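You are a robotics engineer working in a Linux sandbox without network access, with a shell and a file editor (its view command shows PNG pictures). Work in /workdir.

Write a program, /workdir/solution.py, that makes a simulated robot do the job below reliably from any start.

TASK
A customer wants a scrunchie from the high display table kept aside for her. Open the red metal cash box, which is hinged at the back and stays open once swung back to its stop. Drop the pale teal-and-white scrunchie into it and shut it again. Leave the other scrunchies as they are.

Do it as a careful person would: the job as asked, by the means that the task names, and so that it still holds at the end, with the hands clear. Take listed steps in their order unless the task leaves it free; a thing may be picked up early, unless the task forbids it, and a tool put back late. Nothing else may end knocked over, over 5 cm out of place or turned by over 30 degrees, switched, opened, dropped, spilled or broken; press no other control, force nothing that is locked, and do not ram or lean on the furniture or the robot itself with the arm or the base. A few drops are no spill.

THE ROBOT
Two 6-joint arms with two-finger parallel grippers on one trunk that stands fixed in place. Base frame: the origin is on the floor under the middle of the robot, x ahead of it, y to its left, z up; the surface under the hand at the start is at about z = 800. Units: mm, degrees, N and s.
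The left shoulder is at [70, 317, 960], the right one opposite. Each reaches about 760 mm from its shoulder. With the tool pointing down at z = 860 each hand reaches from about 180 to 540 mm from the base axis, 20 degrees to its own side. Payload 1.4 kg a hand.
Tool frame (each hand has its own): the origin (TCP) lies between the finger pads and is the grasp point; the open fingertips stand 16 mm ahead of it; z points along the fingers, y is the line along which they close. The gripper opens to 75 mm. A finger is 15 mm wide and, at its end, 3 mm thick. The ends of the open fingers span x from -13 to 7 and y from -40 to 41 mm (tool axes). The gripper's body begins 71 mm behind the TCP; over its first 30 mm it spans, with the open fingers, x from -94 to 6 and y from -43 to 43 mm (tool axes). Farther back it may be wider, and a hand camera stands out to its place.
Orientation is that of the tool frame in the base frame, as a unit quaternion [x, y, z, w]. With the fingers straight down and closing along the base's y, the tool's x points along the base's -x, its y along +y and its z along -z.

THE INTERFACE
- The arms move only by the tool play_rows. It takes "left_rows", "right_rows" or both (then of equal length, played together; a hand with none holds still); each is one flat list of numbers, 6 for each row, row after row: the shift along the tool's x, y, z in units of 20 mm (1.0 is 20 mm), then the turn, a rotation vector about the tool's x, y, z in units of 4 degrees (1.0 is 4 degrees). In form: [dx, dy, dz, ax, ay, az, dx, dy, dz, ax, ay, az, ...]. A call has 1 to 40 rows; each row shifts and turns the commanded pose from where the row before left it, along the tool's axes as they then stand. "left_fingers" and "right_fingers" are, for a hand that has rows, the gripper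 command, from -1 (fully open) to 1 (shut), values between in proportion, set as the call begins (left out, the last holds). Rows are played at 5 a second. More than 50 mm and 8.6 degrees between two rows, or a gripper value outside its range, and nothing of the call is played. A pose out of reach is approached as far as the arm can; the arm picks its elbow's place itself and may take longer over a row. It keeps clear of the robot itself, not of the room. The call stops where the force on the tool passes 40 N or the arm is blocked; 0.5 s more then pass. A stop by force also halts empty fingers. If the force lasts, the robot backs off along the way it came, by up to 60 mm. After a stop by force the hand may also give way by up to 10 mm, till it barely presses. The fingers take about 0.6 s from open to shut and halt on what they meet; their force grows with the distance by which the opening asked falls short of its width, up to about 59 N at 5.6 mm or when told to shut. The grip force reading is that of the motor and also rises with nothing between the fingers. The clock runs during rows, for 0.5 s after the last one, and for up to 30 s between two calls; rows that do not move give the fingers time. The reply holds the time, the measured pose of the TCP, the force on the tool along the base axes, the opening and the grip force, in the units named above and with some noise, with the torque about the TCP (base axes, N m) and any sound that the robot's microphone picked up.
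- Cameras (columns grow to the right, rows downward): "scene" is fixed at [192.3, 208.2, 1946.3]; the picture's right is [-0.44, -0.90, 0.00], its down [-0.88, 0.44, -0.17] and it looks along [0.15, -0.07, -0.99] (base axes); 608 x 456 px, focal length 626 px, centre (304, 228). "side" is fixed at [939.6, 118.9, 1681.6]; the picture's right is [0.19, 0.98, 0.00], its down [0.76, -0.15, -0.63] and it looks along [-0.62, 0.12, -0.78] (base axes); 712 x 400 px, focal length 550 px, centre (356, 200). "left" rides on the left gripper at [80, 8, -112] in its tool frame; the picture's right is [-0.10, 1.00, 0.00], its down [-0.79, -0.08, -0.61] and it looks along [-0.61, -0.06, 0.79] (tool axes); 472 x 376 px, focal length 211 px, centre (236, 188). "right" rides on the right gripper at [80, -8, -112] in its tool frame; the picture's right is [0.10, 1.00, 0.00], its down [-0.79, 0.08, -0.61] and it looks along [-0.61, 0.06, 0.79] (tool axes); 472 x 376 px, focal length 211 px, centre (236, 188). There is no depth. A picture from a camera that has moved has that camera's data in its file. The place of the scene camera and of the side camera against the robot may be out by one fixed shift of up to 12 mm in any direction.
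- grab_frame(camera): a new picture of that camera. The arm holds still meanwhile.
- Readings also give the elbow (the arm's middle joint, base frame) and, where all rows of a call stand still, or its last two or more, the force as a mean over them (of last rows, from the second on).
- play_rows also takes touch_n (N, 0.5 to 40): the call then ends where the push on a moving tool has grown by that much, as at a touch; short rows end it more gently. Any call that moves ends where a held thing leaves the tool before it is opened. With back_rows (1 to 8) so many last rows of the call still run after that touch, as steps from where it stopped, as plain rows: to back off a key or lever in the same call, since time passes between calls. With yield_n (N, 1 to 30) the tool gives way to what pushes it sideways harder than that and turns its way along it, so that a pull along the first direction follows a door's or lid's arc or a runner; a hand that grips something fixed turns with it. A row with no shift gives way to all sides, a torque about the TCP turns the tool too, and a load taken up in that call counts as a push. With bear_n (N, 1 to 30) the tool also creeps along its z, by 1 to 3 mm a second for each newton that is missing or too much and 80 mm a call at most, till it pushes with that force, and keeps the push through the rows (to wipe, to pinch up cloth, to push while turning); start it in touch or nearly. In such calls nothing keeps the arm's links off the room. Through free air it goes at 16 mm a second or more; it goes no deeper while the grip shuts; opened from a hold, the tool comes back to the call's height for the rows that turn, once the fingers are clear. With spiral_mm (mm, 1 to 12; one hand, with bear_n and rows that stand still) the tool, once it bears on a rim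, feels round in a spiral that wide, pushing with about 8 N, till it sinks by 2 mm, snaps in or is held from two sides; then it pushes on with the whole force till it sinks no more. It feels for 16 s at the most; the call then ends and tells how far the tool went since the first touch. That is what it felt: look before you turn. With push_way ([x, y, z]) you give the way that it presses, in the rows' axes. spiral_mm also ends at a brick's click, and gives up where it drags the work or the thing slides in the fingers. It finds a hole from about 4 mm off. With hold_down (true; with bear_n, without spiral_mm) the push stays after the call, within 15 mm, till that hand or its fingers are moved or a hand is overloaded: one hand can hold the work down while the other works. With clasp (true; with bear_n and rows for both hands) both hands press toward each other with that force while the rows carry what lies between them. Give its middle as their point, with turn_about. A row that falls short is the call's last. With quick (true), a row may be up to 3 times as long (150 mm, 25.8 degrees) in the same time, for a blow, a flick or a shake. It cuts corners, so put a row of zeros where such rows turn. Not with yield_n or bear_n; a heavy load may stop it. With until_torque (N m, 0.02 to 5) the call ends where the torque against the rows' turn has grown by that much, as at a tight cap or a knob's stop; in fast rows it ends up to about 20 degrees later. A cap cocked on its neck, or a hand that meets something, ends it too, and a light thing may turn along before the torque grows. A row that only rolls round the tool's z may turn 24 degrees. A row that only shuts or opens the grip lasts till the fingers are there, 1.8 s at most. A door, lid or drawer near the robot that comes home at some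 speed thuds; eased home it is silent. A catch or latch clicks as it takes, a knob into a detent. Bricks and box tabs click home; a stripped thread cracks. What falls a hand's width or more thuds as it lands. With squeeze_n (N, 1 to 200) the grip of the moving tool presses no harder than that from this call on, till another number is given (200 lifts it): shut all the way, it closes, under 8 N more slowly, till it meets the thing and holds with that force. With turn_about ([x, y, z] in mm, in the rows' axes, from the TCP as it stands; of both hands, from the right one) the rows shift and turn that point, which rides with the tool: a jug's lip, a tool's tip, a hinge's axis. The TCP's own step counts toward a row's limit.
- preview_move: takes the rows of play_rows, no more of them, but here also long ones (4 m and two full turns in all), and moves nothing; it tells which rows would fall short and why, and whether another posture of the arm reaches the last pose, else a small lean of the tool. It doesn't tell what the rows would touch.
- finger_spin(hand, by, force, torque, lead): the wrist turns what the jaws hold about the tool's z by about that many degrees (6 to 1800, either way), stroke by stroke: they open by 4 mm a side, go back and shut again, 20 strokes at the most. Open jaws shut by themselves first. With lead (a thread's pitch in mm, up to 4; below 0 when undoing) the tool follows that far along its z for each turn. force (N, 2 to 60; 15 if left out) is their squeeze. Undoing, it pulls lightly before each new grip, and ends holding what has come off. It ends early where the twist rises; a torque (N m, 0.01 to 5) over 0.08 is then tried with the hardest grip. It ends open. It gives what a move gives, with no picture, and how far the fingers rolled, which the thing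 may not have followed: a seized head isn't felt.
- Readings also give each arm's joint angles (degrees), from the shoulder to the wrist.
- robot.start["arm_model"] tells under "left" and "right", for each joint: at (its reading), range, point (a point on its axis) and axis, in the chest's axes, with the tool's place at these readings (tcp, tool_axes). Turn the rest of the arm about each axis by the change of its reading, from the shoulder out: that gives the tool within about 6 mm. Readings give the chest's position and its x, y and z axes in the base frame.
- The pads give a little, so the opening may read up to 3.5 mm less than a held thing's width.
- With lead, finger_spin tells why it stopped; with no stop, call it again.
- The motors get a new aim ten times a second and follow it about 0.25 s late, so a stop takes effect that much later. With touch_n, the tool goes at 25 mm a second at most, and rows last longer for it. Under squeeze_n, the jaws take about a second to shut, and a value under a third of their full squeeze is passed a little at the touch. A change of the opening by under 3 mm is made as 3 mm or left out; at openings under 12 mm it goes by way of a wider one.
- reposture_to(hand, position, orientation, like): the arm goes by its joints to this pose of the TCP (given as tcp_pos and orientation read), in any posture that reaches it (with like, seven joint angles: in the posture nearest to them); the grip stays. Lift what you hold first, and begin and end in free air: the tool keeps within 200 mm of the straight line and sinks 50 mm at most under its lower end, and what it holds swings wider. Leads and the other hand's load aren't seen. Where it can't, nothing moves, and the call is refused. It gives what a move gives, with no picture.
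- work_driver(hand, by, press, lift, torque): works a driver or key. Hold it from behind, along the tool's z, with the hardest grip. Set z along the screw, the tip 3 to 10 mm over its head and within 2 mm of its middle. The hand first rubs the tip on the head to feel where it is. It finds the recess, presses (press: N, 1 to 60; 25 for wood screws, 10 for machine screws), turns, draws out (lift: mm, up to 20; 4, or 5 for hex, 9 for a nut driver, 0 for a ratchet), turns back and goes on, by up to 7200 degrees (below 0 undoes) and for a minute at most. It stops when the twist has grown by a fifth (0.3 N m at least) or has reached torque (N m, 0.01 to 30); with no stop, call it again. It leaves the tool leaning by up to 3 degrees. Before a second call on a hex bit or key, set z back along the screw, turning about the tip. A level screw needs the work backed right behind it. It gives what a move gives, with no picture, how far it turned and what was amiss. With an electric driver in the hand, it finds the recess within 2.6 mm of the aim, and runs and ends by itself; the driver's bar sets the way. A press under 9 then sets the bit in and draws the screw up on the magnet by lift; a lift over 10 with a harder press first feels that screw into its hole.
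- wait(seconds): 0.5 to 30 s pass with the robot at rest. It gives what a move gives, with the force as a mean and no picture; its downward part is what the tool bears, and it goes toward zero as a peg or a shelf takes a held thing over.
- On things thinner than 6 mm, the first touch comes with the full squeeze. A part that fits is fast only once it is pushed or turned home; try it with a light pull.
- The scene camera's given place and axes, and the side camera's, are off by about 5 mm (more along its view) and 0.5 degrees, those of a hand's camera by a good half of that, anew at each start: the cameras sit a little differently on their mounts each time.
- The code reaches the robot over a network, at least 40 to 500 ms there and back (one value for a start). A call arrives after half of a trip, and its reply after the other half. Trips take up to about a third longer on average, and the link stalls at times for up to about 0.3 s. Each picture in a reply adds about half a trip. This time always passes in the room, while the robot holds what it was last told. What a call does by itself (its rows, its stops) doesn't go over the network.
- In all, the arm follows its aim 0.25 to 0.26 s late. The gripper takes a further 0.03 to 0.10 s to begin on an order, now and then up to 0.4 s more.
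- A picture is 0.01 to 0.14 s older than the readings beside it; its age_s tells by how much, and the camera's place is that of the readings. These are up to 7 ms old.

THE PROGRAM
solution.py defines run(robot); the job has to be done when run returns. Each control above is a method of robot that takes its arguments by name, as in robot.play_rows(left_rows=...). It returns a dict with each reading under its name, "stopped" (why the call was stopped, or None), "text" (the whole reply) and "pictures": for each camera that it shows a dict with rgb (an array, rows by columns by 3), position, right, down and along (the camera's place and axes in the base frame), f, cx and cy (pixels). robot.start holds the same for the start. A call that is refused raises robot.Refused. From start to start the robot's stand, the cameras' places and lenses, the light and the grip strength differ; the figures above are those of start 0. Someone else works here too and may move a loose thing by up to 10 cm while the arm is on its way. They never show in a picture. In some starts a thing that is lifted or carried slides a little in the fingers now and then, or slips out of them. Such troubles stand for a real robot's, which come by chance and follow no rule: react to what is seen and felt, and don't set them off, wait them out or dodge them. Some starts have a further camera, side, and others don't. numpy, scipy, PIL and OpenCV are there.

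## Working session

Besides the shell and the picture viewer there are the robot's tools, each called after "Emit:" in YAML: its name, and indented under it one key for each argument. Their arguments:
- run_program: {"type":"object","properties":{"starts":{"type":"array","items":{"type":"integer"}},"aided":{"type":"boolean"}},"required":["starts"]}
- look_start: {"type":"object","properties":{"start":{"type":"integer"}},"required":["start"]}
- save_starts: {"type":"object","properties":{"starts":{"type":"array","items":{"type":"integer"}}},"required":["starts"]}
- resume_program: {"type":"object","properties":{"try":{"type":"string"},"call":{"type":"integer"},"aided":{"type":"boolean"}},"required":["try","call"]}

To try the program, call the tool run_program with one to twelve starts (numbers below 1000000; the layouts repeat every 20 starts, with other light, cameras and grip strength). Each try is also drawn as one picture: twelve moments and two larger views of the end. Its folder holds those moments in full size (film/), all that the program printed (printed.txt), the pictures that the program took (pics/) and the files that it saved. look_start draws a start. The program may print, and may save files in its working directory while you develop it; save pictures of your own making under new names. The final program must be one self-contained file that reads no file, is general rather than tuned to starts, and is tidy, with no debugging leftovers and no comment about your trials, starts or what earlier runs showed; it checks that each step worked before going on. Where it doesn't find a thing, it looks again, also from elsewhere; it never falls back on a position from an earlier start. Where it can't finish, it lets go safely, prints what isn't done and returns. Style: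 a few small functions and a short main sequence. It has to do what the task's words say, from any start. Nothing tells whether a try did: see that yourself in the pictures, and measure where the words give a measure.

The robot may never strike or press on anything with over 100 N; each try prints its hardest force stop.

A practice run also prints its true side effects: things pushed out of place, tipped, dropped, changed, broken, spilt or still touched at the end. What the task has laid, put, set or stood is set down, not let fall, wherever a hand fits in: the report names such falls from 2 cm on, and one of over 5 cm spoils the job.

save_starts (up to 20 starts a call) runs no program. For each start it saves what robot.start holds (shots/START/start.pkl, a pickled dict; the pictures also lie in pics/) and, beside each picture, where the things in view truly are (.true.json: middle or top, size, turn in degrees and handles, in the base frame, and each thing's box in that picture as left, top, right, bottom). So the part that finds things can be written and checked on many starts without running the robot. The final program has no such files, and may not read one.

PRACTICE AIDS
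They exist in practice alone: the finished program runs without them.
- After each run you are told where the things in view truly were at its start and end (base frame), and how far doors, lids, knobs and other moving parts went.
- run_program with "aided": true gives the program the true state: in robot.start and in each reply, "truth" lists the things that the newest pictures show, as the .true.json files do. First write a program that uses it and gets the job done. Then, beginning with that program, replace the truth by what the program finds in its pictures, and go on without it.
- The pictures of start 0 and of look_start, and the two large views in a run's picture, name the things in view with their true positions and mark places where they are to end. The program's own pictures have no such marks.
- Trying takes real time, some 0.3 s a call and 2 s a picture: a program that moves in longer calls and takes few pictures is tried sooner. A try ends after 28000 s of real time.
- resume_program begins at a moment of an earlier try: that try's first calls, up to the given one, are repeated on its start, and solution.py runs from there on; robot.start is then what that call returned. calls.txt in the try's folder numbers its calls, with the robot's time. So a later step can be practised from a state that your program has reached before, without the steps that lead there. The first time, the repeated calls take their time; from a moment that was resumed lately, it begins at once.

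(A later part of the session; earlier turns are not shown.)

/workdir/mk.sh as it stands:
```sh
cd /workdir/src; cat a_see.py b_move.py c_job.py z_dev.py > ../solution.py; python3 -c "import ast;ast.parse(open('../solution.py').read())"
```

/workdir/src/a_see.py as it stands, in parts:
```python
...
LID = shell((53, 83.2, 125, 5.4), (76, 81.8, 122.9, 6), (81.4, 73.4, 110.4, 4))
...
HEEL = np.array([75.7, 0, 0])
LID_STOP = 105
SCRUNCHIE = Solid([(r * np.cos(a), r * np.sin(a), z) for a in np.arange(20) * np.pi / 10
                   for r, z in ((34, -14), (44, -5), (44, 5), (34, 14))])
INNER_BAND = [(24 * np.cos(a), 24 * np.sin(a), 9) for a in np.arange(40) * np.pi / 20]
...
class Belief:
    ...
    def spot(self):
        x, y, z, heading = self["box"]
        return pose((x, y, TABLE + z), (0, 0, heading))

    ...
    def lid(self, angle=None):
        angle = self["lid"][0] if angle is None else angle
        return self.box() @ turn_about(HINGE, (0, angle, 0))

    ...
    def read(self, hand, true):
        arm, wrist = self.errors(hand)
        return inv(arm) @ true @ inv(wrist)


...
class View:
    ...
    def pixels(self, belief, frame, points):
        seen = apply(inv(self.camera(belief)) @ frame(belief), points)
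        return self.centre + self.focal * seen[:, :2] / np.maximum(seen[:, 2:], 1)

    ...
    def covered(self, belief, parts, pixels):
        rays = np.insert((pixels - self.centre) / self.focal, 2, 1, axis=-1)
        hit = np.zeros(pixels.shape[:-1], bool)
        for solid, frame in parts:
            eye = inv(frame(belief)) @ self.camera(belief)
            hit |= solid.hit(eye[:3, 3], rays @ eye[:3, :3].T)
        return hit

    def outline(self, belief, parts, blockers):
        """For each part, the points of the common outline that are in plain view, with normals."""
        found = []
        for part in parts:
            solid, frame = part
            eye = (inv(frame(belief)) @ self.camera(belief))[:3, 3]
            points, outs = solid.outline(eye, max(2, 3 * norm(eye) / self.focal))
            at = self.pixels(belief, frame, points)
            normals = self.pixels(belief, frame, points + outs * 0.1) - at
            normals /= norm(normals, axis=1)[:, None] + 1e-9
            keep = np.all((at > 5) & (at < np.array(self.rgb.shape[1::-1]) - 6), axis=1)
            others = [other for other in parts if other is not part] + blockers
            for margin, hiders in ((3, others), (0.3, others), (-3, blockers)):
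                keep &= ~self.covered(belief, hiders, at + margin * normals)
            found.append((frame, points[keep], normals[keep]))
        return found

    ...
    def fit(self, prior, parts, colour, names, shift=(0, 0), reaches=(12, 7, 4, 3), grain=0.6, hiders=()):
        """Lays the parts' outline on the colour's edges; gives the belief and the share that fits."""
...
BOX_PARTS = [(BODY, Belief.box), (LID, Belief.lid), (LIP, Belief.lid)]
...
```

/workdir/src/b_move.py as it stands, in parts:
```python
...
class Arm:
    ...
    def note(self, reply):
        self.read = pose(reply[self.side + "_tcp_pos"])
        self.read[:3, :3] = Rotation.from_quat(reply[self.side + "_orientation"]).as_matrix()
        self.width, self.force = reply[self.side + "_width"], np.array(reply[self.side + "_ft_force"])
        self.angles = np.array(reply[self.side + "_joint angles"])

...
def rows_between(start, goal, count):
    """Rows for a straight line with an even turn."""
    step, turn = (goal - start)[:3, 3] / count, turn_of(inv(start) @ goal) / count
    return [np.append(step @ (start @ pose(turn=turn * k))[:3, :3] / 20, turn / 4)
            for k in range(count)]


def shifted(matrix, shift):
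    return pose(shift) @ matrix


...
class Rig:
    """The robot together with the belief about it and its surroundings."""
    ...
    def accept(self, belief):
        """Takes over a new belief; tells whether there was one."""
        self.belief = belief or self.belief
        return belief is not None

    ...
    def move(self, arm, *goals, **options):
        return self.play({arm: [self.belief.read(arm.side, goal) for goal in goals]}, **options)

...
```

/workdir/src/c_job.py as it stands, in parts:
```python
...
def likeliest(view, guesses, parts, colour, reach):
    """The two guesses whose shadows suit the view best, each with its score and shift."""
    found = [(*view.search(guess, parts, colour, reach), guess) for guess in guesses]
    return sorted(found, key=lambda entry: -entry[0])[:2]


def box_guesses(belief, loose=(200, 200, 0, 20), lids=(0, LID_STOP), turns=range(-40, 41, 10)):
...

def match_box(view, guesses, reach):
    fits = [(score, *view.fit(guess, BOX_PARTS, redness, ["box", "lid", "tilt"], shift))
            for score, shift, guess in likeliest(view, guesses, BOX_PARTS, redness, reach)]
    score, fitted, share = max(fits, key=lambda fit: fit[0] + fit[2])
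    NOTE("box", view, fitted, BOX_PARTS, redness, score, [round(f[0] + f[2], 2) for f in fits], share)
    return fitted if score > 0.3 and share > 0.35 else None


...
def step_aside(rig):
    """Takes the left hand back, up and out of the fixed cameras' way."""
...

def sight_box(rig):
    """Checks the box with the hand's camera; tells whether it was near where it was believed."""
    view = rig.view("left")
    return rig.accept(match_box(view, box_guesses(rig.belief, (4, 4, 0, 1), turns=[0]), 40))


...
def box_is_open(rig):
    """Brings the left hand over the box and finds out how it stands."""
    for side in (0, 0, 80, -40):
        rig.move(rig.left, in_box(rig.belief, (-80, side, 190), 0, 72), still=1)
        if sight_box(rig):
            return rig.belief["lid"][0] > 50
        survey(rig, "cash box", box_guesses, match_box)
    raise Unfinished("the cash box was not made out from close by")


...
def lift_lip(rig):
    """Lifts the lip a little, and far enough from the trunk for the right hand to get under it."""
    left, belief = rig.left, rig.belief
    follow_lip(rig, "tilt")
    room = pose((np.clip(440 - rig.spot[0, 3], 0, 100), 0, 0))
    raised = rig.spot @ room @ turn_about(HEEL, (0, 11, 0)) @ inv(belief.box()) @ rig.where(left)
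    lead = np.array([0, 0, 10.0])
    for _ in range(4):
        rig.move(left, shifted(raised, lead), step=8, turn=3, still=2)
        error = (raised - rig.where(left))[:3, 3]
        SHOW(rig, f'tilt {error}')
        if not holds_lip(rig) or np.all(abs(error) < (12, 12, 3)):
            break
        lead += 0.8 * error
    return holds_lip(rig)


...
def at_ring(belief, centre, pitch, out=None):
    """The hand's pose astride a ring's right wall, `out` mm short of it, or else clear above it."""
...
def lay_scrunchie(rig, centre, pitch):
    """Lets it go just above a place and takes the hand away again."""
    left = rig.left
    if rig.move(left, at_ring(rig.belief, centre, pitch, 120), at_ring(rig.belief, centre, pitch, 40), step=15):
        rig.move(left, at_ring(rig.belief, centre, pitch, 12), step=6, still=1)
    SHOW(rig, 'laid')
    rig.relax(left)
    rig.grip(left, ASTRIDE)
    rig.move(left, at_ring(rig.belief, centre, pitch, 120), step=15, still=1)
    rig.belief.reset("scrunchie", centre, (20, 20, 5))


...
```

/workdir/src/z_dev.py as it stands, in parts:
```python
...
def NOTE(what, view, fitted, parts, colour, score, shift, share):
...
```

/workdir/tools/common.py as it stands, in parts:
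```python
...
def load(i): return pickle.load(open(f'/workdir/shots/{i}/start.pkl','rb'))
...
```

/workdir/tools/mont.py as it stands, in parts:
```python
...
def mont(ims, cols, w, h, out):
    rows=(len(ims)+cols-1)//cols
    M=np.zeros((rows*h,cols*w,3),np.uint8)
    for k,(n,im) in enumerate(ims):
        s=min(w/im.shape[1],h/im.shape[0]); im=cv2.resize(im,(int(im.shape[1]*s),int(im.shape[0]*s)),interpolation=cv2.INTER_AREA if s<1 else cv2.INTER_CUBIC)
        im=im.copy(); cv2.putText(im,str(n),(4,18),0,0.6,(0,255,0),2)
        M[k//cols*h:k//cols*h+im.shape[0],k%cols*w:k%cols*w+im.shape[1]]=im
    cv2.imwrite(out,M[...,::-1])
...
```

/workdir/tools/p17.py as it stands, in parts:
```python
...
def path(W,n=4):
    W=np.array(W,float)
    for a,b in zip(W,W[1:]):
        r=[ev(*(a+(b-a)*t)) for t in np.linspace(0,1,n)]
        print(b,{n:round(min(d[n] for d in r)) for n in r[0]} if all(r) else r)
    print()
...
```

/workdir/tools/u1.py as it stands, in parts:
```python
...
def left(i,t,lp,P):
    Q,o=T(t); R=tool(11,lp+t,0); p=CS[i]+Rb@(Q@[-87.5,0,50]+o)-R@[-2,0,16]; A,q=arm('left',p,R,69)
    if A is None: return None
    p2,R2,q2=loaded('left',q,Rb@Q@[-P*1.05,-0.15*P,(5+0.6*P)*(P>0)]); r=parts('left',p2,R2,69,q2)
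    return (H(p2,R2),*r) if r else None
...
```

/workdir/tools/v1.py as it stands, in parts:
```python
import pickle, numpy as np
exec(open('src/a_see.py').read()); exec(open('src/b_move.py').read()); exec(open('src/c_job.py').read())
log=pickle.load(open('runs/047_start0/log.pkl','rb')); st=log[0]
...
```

```bash
cd /workdir; python3 - <<'E'
import pickle
for s in (16,36):
    L=pickle.load(open(f'runs/053_start{s}/log.pkl','rb'))
    for i,r in enumerate(L):
        if i>(136 if s==16 else 102) and r.get('pictures'):
            t=[t for t in r.get('truth',[]) if t['name']=='scrunchie']
            print(s,i,list(r['pictures']),[(x['centre'],x.get('tilt')) for x in t if abs(x['centre'][2]-964)<3])
    print(t[0])
E
cat tools/w2.py | head -40
```

```text
16 140 ['scene'] [([437.0, 424.0, 964.0], 37)]
16 141 ['side'] [([437.0, 424.0, 964.0], 37)]
16 146 ['left'] [([437.0, 424.0, 964.0], 37)]
16 148 ['scene'] [([437.0, 424.0, 964.0], 37)]
16 149 ['side'] [([437.0, 424.0, 964.0], 37)]
16 154 ['left'] [([437.0, 424.0, 964.0], 37)]
16 156 ['left'] [([437.0, 424.0, 964.0], 37)]
16 158 ['scene'] [([437.0, 424.0, 964.0], 37)]
16 159 ['side'] [([437.0, 424.0, 964.0], 37)]
16 164 ['left'] [([437.0, 424.0, 964.0], 37)]
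16 166 ['scene'] [([437.0, 424.0, 964.0], 37)]
16 167 ['side'] [([437.0, 424.0, 964.0], 37)]
16 172 ['left'] [([437.0, 424.0, 964.0], 37)]
16 174 ['left'] [([437.0, 424.0, 964.0], 37)]
{'name': 'scrunchie', 'centre': [437.0, 424.0, 964.0], 'size': [88.0, 84.0, 28.0], 'yaw': -2.0, 'tilt': 37, 'foot_top_z': [922.0, 1005.0]}
36 106 ['scene'] [([438.0, 423.0, 964.0], 40)]
36 107 ['side'] [([438.0, 423.0, 964.0], 40)]
36 113 ['left'] [([438.0, 423.0, 964.0], 40)]
36 115 ['left'] [([438.0, 423.0, 964.0], 40)]
36 117 ['scene'] [([438.0, 423.0, 964.0], 40)]
36 118 ['side'] [([438.0, 423.0, 964.0], 40)]
36 124 ['left'] [([438.0, 423.0, 964.0], 40)]
36 126 ['scene'] [([438.0, 423.0, 964.0], 40)]
36 127 ['side'] [([438.0, 423.0, 964.0], 40)]
36 130 ['left'] [([438.0, 423.0, 964.0], 40)]
36 132 ['scene'] [([438.0, 423.0, 964.0], 40)]
36 133 ['side'] [([438.0, 423.0, 964.0], 40)]
36 136 ['left'] [([438.0, 423.0, 964.0], 40)]
{'name': 'scrunchie', 'centre': [438.0, 423.0, 964.0], 'size': [88.0, 84.0, 28.0], 'yaw': -6.0, 'tilt': 40, 'foot_top_z': [920.0, 1007.0]}
import pickle, numpy as np, sys, types
sys.path.insert(0,'tools'); from mont import mont
exec(open('src/a_see.py').read())
np.set_printoptions(precision=1, suppress=True, linewidth=200)
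RUNS=pickle.load(open('view/scr.pkl','rb'))
def mk(e):
    arm=types.SimpleNamespace(width=e['width'],mount=e['mount'],side='left',read=e['read'])
    v=View(e['name'],e['pic'],arm if e['name']=='left' else None,None if e['name']=='left' else arm)
    b=Belief(); b.values=e['values'].copy(); b.cov=e['cov'].copy(); return v,b
def truth(run):
    log=pickle.load(open(run[0]['run']+'/log.pkl','rb'))
    S=[t for t in log[0]['truth'] if t['name']=='scrunchie' and t['centre'][2]>960]
    return np.array(min(S,key=lambda t:t['centre'][1])['centre'],float)
if __name__=='__main__':
    ims=[]
    for run in RUNS:
        e=[e for e in run if e['name']=='left'][1]; v,b=mk(e); b['scrunchie']=truth(run)
        c=v.pixels(b,Belief.scrunchie,[(0,0,0)])[0].astype(int)
        crop=np.pad(v.rgb,((80,80),(80,80),(0,0)))[c[1]:c[1]+160,c[0]:c[0]+160]
        ims.append((e['run'][5:8]+e['run'][14:],crop.astype(np.uint8)))
    mont(ims,7,240,240,'view/scr.png')
```

```bash
cd /workdir; python3 - <<'E'
import pickle
L=pickle.load(open('runs/053_start16/log.pkl','rb'))
for i in (2,34,35,135):
    print(i,[x for x in L[i]['text'].split('\n') if 'reach' in x or 'command' in x], L[i]['stopped'])
E
sed -n 1,6p runs/053_start16/calls.txt | cut -c1-200; sed -n 133,140p runs/053_start16/calls.txt | cut -c1-200; grep -h "OOR" runs/05[0-3]_start*/out.txt | sed 's/^ *! [0-9]* //' | cut -c1-100 | sort | uniq -c | sort -rn | head -30; cat tools/w1.py
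```

```text
2 ['left hand out of reach, approached as far as the arm can: row 9 (row 9: joint 4 at its end (1 is at the shoulder); short by 15.0 mm and 0.0 degrees)'] None
34 ["right hand out of reach, approached as far as the arm can: row 4 (row 4: the arm would meet the robot's body; short by 5.0 mm and 0.0 degrees)"] None
35 ["right hand out of reach, approached as far as the arm can: row 1 (row 1: the arm would meet the robot's body; short by 8.0 mm and 1.0 degrees)"] None
135 ['left hand out of reach, approached as far as the arm can: row 3 (row 3: joint 4 at its end (1 is at the shoulder); short by 6.0 mm and 0.0 degrees)'] None
1 0.3 s grab_frame
2 3.9 s play_rows
3 5.6 s play_rows
4 6.0 s grab_frame
5 9.9 s grab_frame
6 13.8 s play_rows
133 266.2 s play_rows
134 268.9 s play_rows
135 270.4 s play_rows
136 271.6 s play_rows
137 273.9 s play_rows
138 275.2 s play_rows
139 277.9 s play_rows
140 278.3 s grab_frame
      1 right hand OOR: row 5 (row 5: the arm would meet the robot's body; short by 7.0 mm and 1.0 degrees)
      1 right hand OOR: row 4 (row 4: the arm would meet the robot's body; short by 5.0 mm and 0.0 degrees)
      1 right hand OOR: row 2 (row 2: the arm would meet the robot's body; short by 16.0 mm and 2.0 degrees)
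      1 right hand OOR: row 1 (row 1: the arm would meet the robot's body; short by 8.0 mm and 1.0 degrees)
      1 right hand OOR: row 1 (row 1: the arm would meet the robot's body; short by 7.0 mm and 1.0 degrees)
      1 left hand OOR: row 9 (row 9: joint 4 at its end (1 is at the shoulder); short by 15.0 mm and 0.0 deg
      1 left hand OOR: row 8 (row 8: joint 4 at its end (1 is at the shoulder); short by 7.0 mm and 0.0 degr
      1 left hand OOR: row 8 (row 8: joint 4 at its end (1 is at the shoulder); short by 10.0 mm and 0.0 deg
      1 left hand OOR: row 7 (row 7: joint 4 at its end (1 is at the shoulder); short by 5.0 mm and 0.0 degr
      1 left hand OOR: row 5 (row 5: joint 4 at its end (1 is at the shoulder); short by 6.0 mm and 0.0 degr
      1 left hand OOR: row 4 (row 4: joint 4 at its end (1 is at the shoulder); short by 24.0 mm and 0.0 deg
      1 left hand OOR: row 3 (row 3: joint 4 at its end (1 is at the shoulder); short by 6.0 mm and 0.0 degr
      1 left hand OOR: row 3 (row 3: joint 4 at its end (1 is at the shoulder); short by 4.0 mm and 0.0 degr
      1 left hand OOR: row 10 (row 10: joint 4 at its end (1 is at the shoulder); short by 15.0 mm and 0.0 d
      1 left hand OOR: row 10 (row 10: joint 4 at its end (1 is at the shoulder); short by 10.0 mm and 0.0 d
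      1 left hand OOR: row 1 (row 1: joint 4 at its end (1 is at the shoulder); short by 8.0 mm and 0.0 degr
      1 left hand OOR: row 1 (row 1: joint 4 at its end (1 is at the shoulder); short by 4.0 mm and 1.0 degr
# replays logged runs and stores (view, prior) at each scrunchie match
import pickle, numpy as np, glob, sys, os, copy
def harvest(d, job):
    log=pickle.load(open(d+'/log.pkl','rb'))
    G={'__name__':'m'}
    see=open('src/a_see_v10.py').read()
    if job=='v9': see=see.replace("def shade(self, belief, frame, points, colour):","def shade(self, belief, points, colour):\n        frame=lambda _: np.eye(4)")
    exec(see+open('src/b_move_v8.py').read()+open(f'src/c_job_{job}.py').read(),G)
    G.update(SAY=lambda *a:None,SHOW=lambda *a:None,NOTE=lambda *a:None,TRUTH={},print=lambda *a:None)
    class R:
        Refused=KeyError; start=log[0]; k=0
        def __getattr__(s,n):
            def f(**kw): R.k+=1; return log[R.k]
            return f
    out=[]; old=G['match_scrunchie']; state={}
    oldview=G['Rig'].view
    def view(self,cam):
        v=oldview(self,cam); state.update(k=R.k,width=self.left.width,read=self.left.read.copy(),mount=self.left.mount.copy()); return v
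    G['Rig'].view=view
    def m(view,belief,reach):
        res=old(view,belief,reach)
        truth=[t for r in log[:R.k+1] for t in r.get('truth',[]) if t['name']=='scrunchie']
        out.append(dict(run=d,k=state['k'],name=view.name,pic=log[state['k']]['pictures'][view.name],width=state['width'],read=state['read'],mount=state['mount'],values=belief.values.copy(),cov=belief.cov.copy(),reach=reach,old=None if res is None else res['scrunchie'].copy(),truth=log[state['k']].get('truth')))
        return res
    G['match_scrunchie']=m
    try: G['run'](R())
    except Exception as e: print(d,'ERR',repr(e))
    print(d,len(out),R.k,len(log)); return out
from multiprocessing import Pool
jobs=[(d,j) for r,j in (('050','v8'),('051','v9'),('052','v10')) for d in sorted(glob.glob(f'runs/{r}_*'))]
with Pool(4) as p: res=p.starmap(harvest,jobs)
pickle.dump([r for r in res if r],open('view/scr.pkl','wb'))
```

```bash
cd /workdir; cat mkx.sh; cat > src/x_exp.py <<'E'


def run(robot):
    rig = Rig(robot); left = rig.left
    step_aside(rig)
    def raw(goals, start):
        rows = []
        for g in goals:
            rows += rows_between(start, g, 4); start = g
        r = robot.play_rows(left_rows=np.ravel(rows).tolist() + [0.0] * 12); left.note(r)
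        print(left.read[:3, 3].round(1), [x[-90:] for x in r['text'].split('\n') if 'reach' in x])
    P = left.aim; Q = shifted(P, (-60, -60, 40))
    print('P', P[:3, 3].round(1), 'Q', Q[:3, 3].round(1))
    raw([P], P); raw([Q, P], P); raw([P], P); raw([Q], P); raw([Q], Q); raw([P], Q); raw([P], P)
E
sh mkx.sh
```

```text
cd /workdir/src; cat a_see.py b_move.py c_job.py x_exp.py z_dev.py > ../solution.py; python3 -c "import ast;ast.parse(open('../solution.py').read())"
```

Emit:
run_program:
  starts: [0]
  aided: true

```text
start 0: the program ran to its end; ended at 15 s after 10 calls; force stops 0; side effects: none; picture: runs/054_start0/film.png
truly, at the start (base frame, mm): scrunchie middle [426.0, 403.0, 971.0], turned -10.0 degrees; cash box middle [386.0, 172.0, 826.0], turned -79.0 degrees; zip pouch middle [432.0, -236.0, 857.0], turned 100.0 degrees; shoe riser middle [444.0, -478.0, 828.0], turned 100.0 degrees; sneaker middle [445.0, -483.0, 904.0], turned 94.0 degrees; scrunchie middle [387.0, 432.0, 943.0], turned -110.0 degrees; scrunchie middle [418.0, 531.0, 943.0], turned -160.0 degrees; quilted handbag middle [414.0, -46.0, 880.0], turned 100.0 degrees; woven shoulder bag middle [365.0, -59.0, 1072.0], turned 100.0 degrees; pedestal tray middle [451.0, 463.0, 873.0], turned 100.0 degrees; scrunchie middle [456.0, 492.0, 971.0], turned -60.0 degrees; visor middle [618.0, -192.0, 836.0], turned 96.0 degrees; sneaker middle [585.0, -471.0, 848.0], turned 92.0 degrees; sweater on a hanger middle [85.0, 871.0, 941.0], turned 86.0 degrees; sweater on a hanger middle [40.0, 875.0, 941.0], turned 86.0 degrees; scrunchie middle [488.0, 398.0, 943.0], turned 100.0 degrees
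truly, at the end (base frame, mm): scrunchie middle [426.0, 403.0, 971.0], turned -10.0 degrees; cash box middle [386.0, 172.0, 826.0], turned -79.0 degrees; zip pouch middle [432.0, -236.0, 857.0], turned 100.0 degrees; scrunchie middle [387.0, 432.0, 943.0], turned -110.0 degrees; scrunchie middle [418.0, 531.0, 943.0], turned -160.0 degrees; scrunchie middle [456.0, 492.0, 971.0], turned -60.0 degrees; shoe riser middle [444.0, -478.0, 828.0], turned 100.0 degrees; sneaker middle [445.0, -483.0, 904.0], turned 94.0 degrees; pedestal tray middle [451.0, 463.0, 873.0], turned 100.0 degrees; quilted handbag middle [414.0, -46.0, 880.0], turned 100.0 degrees; scrunchie middle [488.0, 398.0, 943.0], turned 100.0 degrees; woven shoulder bag middle [365.0, -59.0, 1072.0], turned 100.0 degrees; scrunchie middle [514.0, 495.0, 943.0], turned 150.0 degrees; visor middle [618.0, -192.0, 836.0], turned 96.0 degrees; sneaker middle [585.0, -471.0, 848.0], turned 92.0 degrees; cash box lid middle [384.0, 172.0, 876.0], turned to -0.0 degrees (shut 0.0, open 105.0)
truly, parts that move: cash box lid turns from 0 (shut) to 105 (open) degrees: -0 at the start, -0 to -0 on the way, -0 at the end
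P [ 210.  470. 1045.] Q [ 150.  410. 1085.]
[ 207.1  472.3 1044.9] []
[ 179.9  442.4 1065.8] ['row 3 (row 3: joint 4 at its end (1 is at the shoulder); short by 23.0 mm and 0.0 degrees)']
[ 179.8  442.4 1065.7] []
[ 178.2  440.6 1065.7] ['row 1 (row 1: joint 4 at its end (1 is at the shoulder); short by 22.0 mm and 0.0 degrees)']
[ 178.   440.7 1065.6] []
[ 236.7  496.1 1025.1] []
[ 236.7  496.1 1025.2] []
```

```bash
cd /workdir; cp src/c_job.py src/c_job_v11.py; cp src/a_see.py src/a_see_v11.py; python3 - <<'E'
import re
p='src/a_see.py'; s=open(p).read()
s=s.replace('''    def shade(self, belief, frame, points, colour):
        """How much of a colour shows at these points, from 0 to 1."""
        at = self.pixels(belief, frame, points).astype(np.float32)
        return colour(cv2.remap(self.rgb, at[None], None, cv2.INTER_LINEAR)).mean()
''','''    def within(self, pixels):
        return np.all((pixels > 5) & (pixels < np.array(self.rgb.shape[1::-1]) - 6), axis=1)

    def shade(self, belief, frame, points, colour, hiders=()):
        """How much of a colour shows at those of the points that are in view, from 0 to 1."""
        at = self.pixels(belief, frame, points).astype(np.float32)
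        seen = self.within(at) & ~self.covered(belief, [*self.gripper, *hiders], at)
        shades = colour(cv2.remap(self.rgb, at[None], None, cv2.INTER_LINEAR))[0]
        return (shades[seen].sum() + 0.1) / (seen.sum() + 0.2)
''')
s=s.replace('''            keep = np.all((at > 5) & (at < np.array(self.rgb.shape[1::-1]) - 6), axis=1)
''','''            keep = self.within(at)
''')
s=s.replace('''LID_STOP = 105
''','''LID_STOP = 105
LID_FACE = [(x, y, 70) for x in range(-60, 61, 20) for y in range(-100, 101, 20)]
''')
open(p,'w').write(s)
p='src/c_job.py'; s=open(p).read()
s=s.replace('''def match_box(view, guesses, reach):
    fits = [(score, *view.fit(guess, BOX_PARTS, redness, ["box", "lid", "tilt"], shift))
            for score, shift, guess in likeliest(view, guesses, BOX_PARTS, redness, reach)]
    score, fitted, share = max(fits, key=lambda fit: fit[0] + fit[2])
    NOTE("box", view, fitted, BOX_PARTS, redness, score, [round(f[0] + f[2], 2) for f in fits], share)
''','''def lid_agrees(view, belief):
    """How well the colour where an open lid would stand goes with the believed lid, from 0 to 1."""
    shut = [(LID, lambda known: known.lid(0))]
    red = view.shade(belief, lambda known: known.lid(LID_STOP), LID_FACE, redness, shut)
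    return red if belief["lid"][0] > 50 else 1 - red


def match_box(view, guesses, reach):
    fits = [(score, *view.fit(guess, BOX_PARTS, redness, ["box", "lid", "tilt"], shift))
            for score, shift, guess in likeliest(view, guesses, BOX_PARTS, redness, reach)]
    score, fitted, share = max(fits, key=lambda fit: fit[0] + fit[2] + lid_agrees(view, fit[1]))
    NOTE("box", view, fitted, BOX_PARTS, redness, score, [f'{f[0] + f[2]:.2f}+{lid_agrees(view, f[1]):.2f}' for f in fits], share)
''')
s=s.replace('''def sight_box(rig):
    """Checks the box with the hand's camera; tells whether it was near where it was believed."""
    view = rig.view("left")
    return rig.accept(match_box(view, box_guesses(rig.belief, (4, 4, 0, 1), turns=[0]), 40))
''','''def sight_box(rig, lids=(LID_STOP,)):
    """Checks the box with the hand's camera; tells whether it was near where it was believed."""
    view = rig.view("left")
    return rig.accept(match_box(view, box_guesses(rig.belief, (4, 4, 0, 1), lids, [0]), 40))
''')
s=s.replace('''        if sight_box(rig):
            return rig.belief["lid"][0] > 50''','''        if sight_box(rig, (0, LID_STOP)):
            return rig.belief["lid"][0] > 50''')
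s=s.replace("np.clip(440 - rig.spot[0, 3], 0, 100)","np.clip(450 - rig.spot[0, 3], 0, 100)")
s=s.replace('''    if rig.move(left, at_ring(rig.belief, centre, pitch, 120), at_ring(rig.belief, centre, pitch, 40), step=15):
''','''    rig.move(left, at_ring(rig.belief, centre, pitch, 80), step=15)
    if rig.move(left, at_ring(rig.belief, centre, pitch, 40), step=12):
''')
open(p,'w').write(s)
E
sh mk.sh; diff src/c_job.py src/c_job_v11.py | grep -c '^<'
```

```text
15
```

Emit:
run_program:
  starts: [40,41,42,43,44,45,46,47,48,49]

```text
start 40: the simulator could not run this start; take another

start 41: the program ran to its end; ended at 146 s after 88 calls; force stops 0; side effects: none; picture: runs/055_start41/film.png
truly, at the start (base frame, mm): scrunchie middle [497.0, 473.0, 971.0], turned -10.0 degrees; cash box middle [457.0, 243.0, 826.0], turned -79.0 degrees; shoe riser middle [515.0, -407.0, 828.0], turned 100.0 degrees; sneaker middle [516.0, -412.0, 904.0], turned 94.0 degrees; zip pouch middle [503.0, -165.0, 857.0], turned 100.0 degrees; sneaker middle [656.0, -400.0, 848.0], turned 92.0 degrees; scrunchie middle [458.0, 502.0, 943.0], turned -110.0 degrees; sweater on a hanger middle [156.0, 942.0, 941.0], turned 86.0 degrees; scrunchie middle [489.0, 601.0, 943.0], turned -160.0 degrees; sweater on a hanger middle [111.0, 945.0, 941.0], turned 86.0 degrees; sweater on a hanger middle [65.0, 949.0, 941.0], turned 86.0 degrees; quilted handbag middle [484.0, 25.0, 880.0], turned 100.0 degrees; visor middle [689.0, -121.0, 836.0], turned 96.0 degrees; woven shoulder bag middle [436.0, 11.0, 1072.0], turned 100.0 degrees; pedestal tray middle [521.0, 534.0, 873.0], turned 100.0 degrees; sweater on a hanger middle [20.0, 952.0, 941.0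], turned 86.0 degrees
truly, at the end (base frame, mm): scrunchie middle [455.0, 256.0, 817.0], turned -4.0 degrees; cash box middle [456.0, 243.0, 827.0], turned -79.0 degrees; shoe riser middle [515.0, -407.0, 828.0], turned 100.0 degrees; sneaker middle [516.0, -412.0, 904.0], turned 94.0 degrees; zip pouch middle [503.0, -165.0, 857.0], turned 100.0 degrees; scrunchie middle [458.0, 502.0, 943.0], turned -110.0 degrees; sneaker middle [656.0, -400.0, 848.0], turned 92.0 degrees; scrunchie middle [489.0, 601.0, 943.0], turned -160.0 degrees; scrunchie middle [526.0, 563.0, 971.0], turned -60.0 degrees; quilted handbag middle [484.0, 25.0, 880.0], turned 100.0 degrees; visor middle [689.0, -121.0, 836.0], turned 96.0 degrees; woven shoulder bag middle [436.0, 11.0, 1072.0], turned 100.0 degrees; pedestal tray middle [521.0, 534.0, 873.0], turned 100.0 degrees; scrunchie middle [560.0, 470.0, 943.0], turned 100.0 degrees; cash box lid middle [453.0, 243.0, 876.0], turned to -0.0 degrees (shut 0.0, open 105.0); scrunchie middle [585.0, 565.0, 943.0], turned 150.0 degrees
truly, parts that move: cash box lid turns from 0 (shut) to 105 (open) degrees: -0 at the start, -0 to 105 on the way, -0 at the end
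Done.

start 42: the program ran to its end; ended at 198 s after 108 calls; force stops 0; side effects: float box lid was changed; picture: runs/055_start42/film.png
truly, at the start (base frame, mm): scrunchie middle [461.0, 438.0, 971.0], turned -10.0 degrees; cash box middle [422.0, 208.0, 826.0], turned -79.0 degrees; zip pouch middle [467.0, -201.0, 857.0], turned 100.0 degrees; shoe riser middle [479.0, -443.0, 828.0], turned 100.0 degrees; sneaker middle [480.0, -448.0, 904.0], turned 94.0 degrees; scrunchie middle [423.0, 467.0, 943.0], turned -110.0 degrees; scrunchie middle [454.0, 566.0, 943.0], turned -160.0 degrees; quilted handbag middle [449.0, -10.0, 880.0], turned 100.0 degrees; woven shoulder bag middle [401.0, -24.0, 1072.0], turned 100.0 degrees; pedestal tray middle [486.0, 498.0, 873.0], turned 100.0 degrees; scrunchie middle [491.0, 528.0, 971.0], turned -60.0 degrees; sneaker middle [620.0, -436.0, 848.0], turned 92.0 degrees; sweater on a hanger middle [121.0, 907.0, 941.0], turned 86.0 degrees; visor middle [654.0, -157.0, 836.0], turned 96.0 degrees; sweater on a hanger middle [75.0, 910.0, 941.0], turned 86.0 degrees; scrunchie middle [523.0, 434.0, 943.0], turned 100.0 degrees
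truly, at the end (base frame, mm): scrunchie middle [427.0, 217.0, 817.0], turned -12.0 degrees; cash box middle [424.0, 209.0, 827.0], turned -80.0 degrees; scrunchie middle [423.0, 467.0, 943.0], turned -110.0 degrees; scrunchie middle [454.0, 566.0, 943.0], turned -160.0 degrees; zip pouch middle [467.0, -201.0, 857.0], turned 100.0 degrees; scrunchie middle [491.0, 528.0, 971.0], turned -60.0 degrees; woven shoulder bag middle [401.0, -24.0, 1072.0], turned 100.0 degrees; pedestal tray middle [486.0, 498.0, 873.0], turned 100.0 degrees; sneaker middle [480.0, -448.0, 904.0], turned 94.0 degrees; scrunchie middle [524.0, 434.0, 943.0], turned 101.0 degrees; shoe riser middle [479.0, -443.0, 828.0], turned 100.0 degrees; scrunchie middle [550.0, 530.0, 943.0], turned 150.0 degrees; quilted handbag middle [449.0, -11.0, 880.0], turned 100.0 degrees; cash box lid middle [553.0, 231.0, 934.0], turned to 105.0 degrees (shut 0.0, open 105.0)
truly, parts that move: cash box lid turns from 0 (shut) to 105 (open) degrees: -0 at the start, -0 to 105 on the way, 105 at the end
Stopped: the teal scrunchie was not found
Not done: put the teal scrunchie into it, shut the cash box

start 43: the simulator could not run this start; take another

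start 44: the program ran to its end; ended at 170 s after 102 calls; force stops 0; side effects: none; picture: runs/055_start44/film.png
truly, at the start (base frame, mm): scrunchie middle [497.0, 473.0, 971.0], turned -10.0 degrees; cash box middle [457.0, 243.0, 826.0], turned -79.0 degrees; shoe riser middle [515.0, -407.0, 828.0], turned 100.0 degrees; sneaker middle [516.0, -412.0, 904.0], turned 94.0 degrees; zip pouch middle [503.0, -165.0, 857.0], turned 100.0 degrees; sneaker middle [656.0, -400.0, 848.0], turned 92.0 degrees; scrunchie middle [458.0, 502.0, 943.0], turned -110.0 degrees; scrunchie middle [489.0, 601.0, 943.0], turned -160.0 degrees; sweater on a hanger middle [156.0, 942.0, 941.0], turned 86.0 degrees; sweater on a hanger middle [111.0, 945.0, 941.0], turned 86.0 degrees; quilted handbag middle [484.0, 25.0, 880.0], turned 100.0 degrees; visor middle [689.0, -121.0, 836.0], turned 96.0 degrees; pedestal tray middle [521.0, 534.0, 873.0], turned 100.0 degrees; sweater on a hanger middle [65.0, 949.0, 941.0], turned 86.0 degrees; woven shoulder bag middle [436.0, 11.0, 1072.0], turned 100.0 degrees; scrunchie middle [526.0, 563.0, 971.0], turned -60.0 degrees
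truly, at the end (base frame, mm): scrunchie middle [451.0, 250.0, 817.0], turned -8.0 degrees; cash box middle [452.0, 243.0, 826.0], turned -78.0 degrees; scrunchie middle [458.0, 502.0, 943.0], turned -110.0 degrees; scrunchie middle [489.0, 601.0, 943.0], turned -160.0 degrees; scrunchie middle [526.0, 563.0, 971.0], turned -60.0 degrees; zip pouch middle [503.0, -165.0, 857.0], turned 100.0 degrees; pedestal tray middle [521.0, 534.0, 873.0], turned 100.0 degrees; sneaker middle [516.0, -412.0, 904.0], turned 94.0 degrees; woven shoulder bag middle [436.0, 11.0, 1072.0], turned 100.0 degrees; scrunchie middle [559.0, 469.0, 943.0], turned 100.0 degrees; shoe riser middle [515.0, -407.0, 828.0], turned 100.0 degrees; cash box lid middle [450.0, 243.0, 876.0], turned to -0.0 degrees (shut 0.0, open 105.0); scrunchie middle [585.0, 565.0, 943.0], turned 150.0 degrees; quilted handbag middle [484.0, 25.0, 880.0], turned 100.0 degrees
truly, parts that move: cash box lid turns from 0 (shut) to 105 (open) degrees: -0 at the start, -0 to 105 on the way, -0 at the end
Done.

start 45: the program ran to its end; ended at 203 s after 104 calls; force stops 0; side effects: none; picture: runs/055_start45/film.png
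truly, at the start (base frame, mm): scrunchie middle [461.0, 438.0, 971.0], turned -10.0 degrees; cash box middle [422.0, 208.0, 826.0], turned -79.0 degrees; zip pouch middle [467.0, -201.0, 857.0], turned 100.0 degrees; shoe riser middle [479.0, -443.0, 828.0], turned 100.0 degrees; sneaker middle [480.0, -448.0, 904.0], turned 94.0 degrees; scrunchie middle [423.0, 467.0, 943.0], turned -110.0 degrees; scrunchie middle [454.0, 566.0, 943.0], turned -160.0 degrees; quilted handbag middle [449.0, -10.0, 880.0], turned 100.0 degrees; pedestal tray middle [486.0, 498.0, 873.0], turned 100.0 degrees; woven shoulder bag middle [401.0, -24.0, 1072.0], turned 100.0 degrees; scrunchie middle [491.0, 528.0, 971.0], turned -60.0 degrees; sneaker middle [620.0, -436.0, 848.0], turned 92.0 degrees; visor middle [654.0, -157.0, 836.0], turned 96.0 degrees; sweater on a hanger middle [121.0, 907.0, 941.0], turned 86.0 degrees; scrunchie middle [523.0, 434.0, 943.0], turned 100.0 degrees; sweater on a hanger middle [75.0, 910.0, 941.0], turned 86.0 degrees
truly, at the end (base frame, mm): scrunchie middle [424.0, 214.0, 817.0], turned -6.0 degrees; cash box middle [430.0, 210.0, 827.0], turned -78.0 degrees; scrunchie middle [423.0, 468.0, 943.0], turned -110.0 degrees; scrunchie middle [454.0, 566.0, 943.0], turned -160.0 degrees; scrunchie middle [491.0, 528.0, 971.0], turned -60.0 degrees; zip pouch middle [467.0, -201.0, 857.0], turned 100.0 degrees; woven shoulder bag middle [401.0, -24.0, 1072.0], turned 100.0 degrees; pedestal tray middle [486.0, 498.0, 873.0], turned 100.0 degrees; scrunchie middle [524.0, 434.0, 943.0], turned 100.0 degrees; sneaker middle [480.0, -448.0, 904.0], turned 94.0 degrees; shoe riser middle [479.0, -443.0, 828.0], turned 100.0 degrees; scrunchie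 middle [550.0, 530.0, 943.0], turned 150.0 degrees; cash box lid middle [428.0, 210.0, 876.0], turned to -0.0 degrees (shut 0.0, open 105.0); quilted handbag middle [449.0, -10.0, 880.0], turned 100.0 degrees
truly, parts that move: cash box lid turns from 0 (shut) to 105 (open) degrees: -0 at the start, -0 to 105 on the way, -0 at the end
Done.

start 46: the program ran to its end; ended at 186 s after 113 calls; force stops 0; side effects: float box lid was changed; picture: runs/055_start46/film.png
truly, at the start (base frame, mm): scrunchie middle [426.0, 403.0, 971.0], turned -10.0 degrees; cash box middle [386.0, 172.0, 826.0], turned -79.0 degrees; zip pouch middle [432.0, -236.0, 857.0], turned 100.0 degrees; shoe riser middle [444.0, -478.0, 828.0], turned 100.0 degrees; sneaker middle [445.0, -483.0, 904.0], turned 94.0 degrees; scrunchie middle [387.0, 432.0, 943.0], turned -110.0 degrees; scrunchie middle [418.0, 531.0, 943.0], turned -160.0 degrees; quilted handbag middle [414.0, -46.0, 880.0], turned 100.0 degrees; woven shoulder bag middle [365.0, -59.0, 1072.0], turned 100.0 degrees; pedestal tray middle [451.0, 463.0, 873.0], turned 100.0 degrees; scrunchie middle [456.0, 492.0, 971.0], turned -60.0 degrees; visor middle [618.0, -192.0, 836.0], turned 96.0 degrees; sneaker middle [585.0, -471.0, 848.0], turned 92.0 degrees; sweater on a hanger middle [85.0, 871.0, 941.0], turned 86.0 degrees; scrunchie middle [488.0, 398.0, 943.0], turned 100.0 degrees; scrunchie middle [514.0, 495.0, 943.0], turned 150.0 degrees
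truly, at the end (base frame, mm): scrunchie middle [385.0, 191.0, 817.0], turned -11.0 degrees; cash box middle [383.0, 179.0, 827.0], turned -78.0 degrees; scrunchie middle [387.0, 432.0, 943.0], turned -110.0 degrees; scrunchie middle [418.0, 531.0, 943.0], turned -160.0 degrees; scrunchie middle [456.0, 492.0, 971.0], turned -60.0 degrees; woven shoulder bag middle [365.0, -59.0, 1072.0], turned 99.0 degrees; zip pouch middle [432.0, -236.0, 857.0], turned 100.0 degrees; pedestal tray middle [451.0, 463.0, 873.0], turned 100.0 degrees; scrunchie middle [488.0, 398.0, 943.0], turned 100.0 degrees; scrunchie middle [514.0, 495.0, 943.0], turned 150.0 degrees; quilted handbag middle [414.0, -46.0, 880.0], turned 100.0 degrees; sneaker middle [445.0, -483.0, 904.0], turned 94.0 degrees; shoe riser middle [444.0, -478.0, 828.0], turned 100.0 degrees; cash box lid middle [510.0, 206.0, 934.0], turned to 105.0 degrees (shut 0.0, open 105.0); trucker cap middle [414.0, -24.0, 1292.0], turned 110.0 degrees; visor middle [618.0, -192.0, 836.0], turned 96.0 degrees
truly, parts that move: cash box lid turns from 0 (shut) to 105 (open) degrees: -0 at the start, -0 to 105 on the way, 105 at the end
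Stopped: the teal scrunchie was not found
Not done: put the teal scrunchie into it, shut the cash box

start 47: the program ran to its end; ended at 193 s after 117 calls; force stops 0; side effects: float box lid was changed; picture: runs/055_start47/film.png
truly, at the start (base frame, mm): scrunchie middle [497.0, 473.0, 971.0], turned -10.0 degrees; cash box middle [457.0, 243.0, 826.0], turned -79.0 degrees; shoe riser middle [515.0, -407.0, 828.0], turned 100.0 degrees; sneaker middle [516.0, -412.0, 904.0], turned 94.0 degrees; zip pouch middle [503.0, -165.0, 857.0], turned 100.0 degrees; sneaker middle [656.0, -400.0, 848.0], turned 92.0 degrees; scrunchie middle [458.0, 502.0, 943.0], turned -110.0 degrees; scrunchie middle [489.0, 601.0, 943.0], turned -160.0 degrees; sweater on a hanger middle [156.0, 942.0, 941.0], turned 86.0 degrees; quilted handbag middle [484.0, 25.0, 880.0], turned 100.0 degrees; visor middle [689.0, -121.0, 836.0], turned 96.0 degrees; sweater on a hanger middle [111.0, 945.0, 941.0], turned 86.0 degrees; pedestal tray middle [521.0, 534.0, 873.0], turned 100.0 degrees; woven shoulder bag middle [436.0, 11.0, 1072.0], turned 100.0 degrees; scrunchie middle [526.0, 563.0, 971.0], turned -60.0 degrees; sweater on a hanger middle [65.0, 949.0, 941.0], turned 86.0 degrees
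truly, at the end (base frame, mm): scrunchie middle [450.0, 245.0, 817.0], turned -10.0 degrees; cash box middle [453.0, 240.0, 827.0], turned -79.0 degrees; scrunchie middle [458.0, 502.0, 943.0], turned -110.0 degrees; scrunchie middle [489.0, 601.0, 943.0], turned -160.0 degrees; scrunchie middle [526.0, 563.0, 971.0], turned -60.0 degrees; zip pouch middle [503.0, -165.0, 857.0], turned 100.0 degrees; pedestal tray middle [521.0, 534.0, 873.0], turned 100.0 degrees; sneaker middle [516.0, -412.0, 904.0], turned 94.0 degrees; scrunchie middle [559.0, 469.0, 943.0], turned 100.0 degrees; shoe riser middle [515.0, -407.0, 828.0], turned 100.0 degrees; woven shoulder bag middle [436.0, 11.0, 1072.0], turned 100.0 degrees; scrunchie middle [585.0, 565.0, 943.0], turned 150.0 degrees; quilted handbag middle [485.0, 24.0, 880.0], turned 100.0 degrees; cash box lid middle [580.0, 266.0, 934.0], turned to 105.0 degrees (shut 0.0, open 105.0)
truly, parts that move: cash box lid turns from 0 (shut) to 105 (open) degrees: -0 at the start, -0 to 105 on the way, 105 at the end
Stopped: the teal scrunchie was not found
Not done: put the teal scrunchie into it, shut the cash box

start 48: the program ran to its end; ended at 180 s after 102 calls; force stops 0; side effects: none; picture: runs/055_start48/film.png
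truly, at the start (base frame, mm): scrunchie middle [461.0, 438.0, 971.0], turned -10.0 degrees; cash box middle [422.0, 208.0, 826.0], turned -79.0 degrees; zip pouch middle [467.0, -201.0, 857.0], turned 100.0 degrees; shoe riser middle [479.0, -443.0, 828.0], turned 100.0 degrees; sneaker middle [480.0, -448.0, 904.0], turned 94.0 degrees; scrunchie middle [423.0, 467.0, 943.0], turned -110.0 degrees; scrunchie middle [454.0, 566.0, 943.0], turned -160.0 degrees; quilted handbag middle [449.0, -10.0, 880.0], turned 100.0 degrees; woven shoulder bag middle [401.0, -24.0, 1072.0], turned 100.0 degrees; pedestal tray middle [486.0, 498.0, 873.0], turned 100.0 degrees; scrunchie middle [491.0, 528.0, 971.0], turned -60.0 degrees; sneaker middle [620.0, -436.0, 848.0], turned 92.0 degrees; visor middle [654.0, -157.0, 836.0], turned 96.0 degrees; sweater on a hanger middle [121.0, 907.0, 941.0], turned 86.0 degrees; scrunchie middle [523.0, 434.0, 943.0], turned 100.0 degrees; sweater on a hanger middle [75.0, 910.0, 941.0], turned 86.0 degrees
truly, at the end (base frame, mm): scrunchie middle [430.0, 215.0, 817.0], turned -10.0 degrees; cash box middle [428.0, 209.0, 827.0], turned -78.0 degrees; scrunchie middle [423.0, 467.0, 943.0], turned -110.0 degrees; scrunchie middle [454.0, 566.0, 943.0], turned -160.0 degrees; scrunchie middle [491.0, 528.0, 971.0], turned -60.0 degrees; zip pouch middle [467.0, -201.0, 857.0], turned 100.0 degrees; pedestal tray middle [486.0, 498.0, 873.0], turned 100.0 degrees; woven shoulder bag middle [401.0, -24.0, 1072.0], turned 100.0 degrees; scrunchie middle [523.0, 434.0, 943.0], turned 100.0 degrees; sneaker middle [480.0, -448.0, 904.0], turned 94.0 degrees; shoe riser middle [479.0, -443.0, 828.0], turned 100.0 degrees; scrunchie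 middle [550.0, 530.0, 943.0], turned 150.0 degrees; cash box lid middle [426.0, 209.0, 876.0], turned to -0.0 degrees (shut 0.0, open 105.0); quilted handbag middle [449.0, -10.0, 880.0], turned 100.0 degrees
truly, parts that move: cash box lid turns from 0 (shut) to 105 (open) degrees: -0 at the start, -0 to 105 on the way, -0 at the end
Done.

start 49: the simulator could not run this start; take another
```

```bash
cd /workdir; for s in 42 46 47 41 44 45 48; do echo == $s; grep -A22 "^laid" runs/055_start$s/out.txt | grep -v "would fall" | cut -c1-140 | grep "scr\|laid\|in box" | head -14; done
```

```text
== 42
laid  l [ -1.1 -19.9  23.3] F[-0.1 -0.6  1.6] w14.0
  fit18 scr left 0.24 [-4  4] teal 0.18 sh 0.65 [2.2]
TRY put the teal scrunchie into it
  fit19 scr scene 0.23 [-200  152] teal 0.37 sh 0.00 [1.]
  fit20 scr scene 0.22 [-196  160] teal 0.11 sh 0.00 [1.]
  fit21 scr side 0.23 [ 204 -124] teal 0.00 sh 0.00 [1.]
  fit22 scr side 0.23 [ 204 -172] teal 0.11 sh 0.00 [1.]
== 46
laid  l [ -0.6 -17.9  23.4] F[-0.1 -0.6  1.7] w13.6
  fit21 scr left 0.26 [0 4] teal 0.23 sh 0.70 [1.4]
TRY put the teal scrunchie into it
  fit22 scr scene 0.22 [-164   88] teal 0.24 sh 0.00 [1.]
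  fit23 scr scene 0.21 [-160  100] teal 0.10 sh 0.00 [1.]
  fit24 scr side 0.22 [176  92] teal 0.18 sh 0.00 [1.]
  fit25 scr side 0.21 [136  52] teal 0.00 sh 0.00 [1.]
== 47
laid  l [ -4.2 -20.4  21.4] F[-1.4 -1.5  1.9] w14.2
  fit21 scr left 0.29 [0 0] teal 0.15 sh 0.77 [1.1]
TRY put the teal scrunchie into it
  fit22 scr scene 0.28 [4 0] teal 0.18 sh 0.82 [-0.8]
  fit23 scr scene 0.24 [ 8 12] teal 0.10 sh 1.00 [-1.1]
  fit24 scr side 0.29 [ 216 -180] teal 0.20 sh 0.00 [1.]
  fit25 scr side 0.28 [ 216 -152] teal 0.00 sh 0.00 [1.]
== 41
laid  l [ -1.8 -19.5  22.7] F[-0.4 -0.3  1.1] w15.6
  fit16 scr left 0.36 [-4 12] teal 0.65 sh 0.87 [0.8]
in box [ 1.2 12.6 21. ]
== 44
laid  l [ -2.8 -20.3  26.4] F[-0.8 -0.8  1.5] w15.8
  fit18 scr left 0.23 [-8 12] teal 0.37 sh 0.92 [-2.4]
in box [32.3  9.9 -0.3]
== 45
laid  l [ -3.  -20.7  27.2] F[-1.6 -1.4  4.7] w13.8
  fit18 scr left 0.28 [-8  0] teal 0.39 sh 0.72 [0.6]
in box [12.8  4.4  5.6]
== 48
laid  l [ -2.4 -20.8  22.9] F[-1.1  0.6  1.4] w14.4
  fit19 scr left 0.34 [0 4] teal 0.45 sh 0.98 [1.2]
in box [ 4.3  7.  17.2]
```

```bash
cd /workdir; python3 - <<'E'
import cv2, numpy as np, pickle, sys
sys.path.insert(0,'tools'); from mont import mont
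ims=[]
for s,k in ((42,18),(46,21),(47,21),(44,18)):
    ims.append((f'{s} fit',cv2.imread(f'runs/055_start{s}/fit{k:03d}.jpg')[...,::-1]))
for s,k in ((42,19),(47,22)):
    ims.append((f'{s} scene',cv2.imread(f'runs/055_start{s}/fit{k:03d}.jpg')[...,::-1]))
mont(ims,3,620,500,'view/m.png')
E
```

```text
(no output)
```

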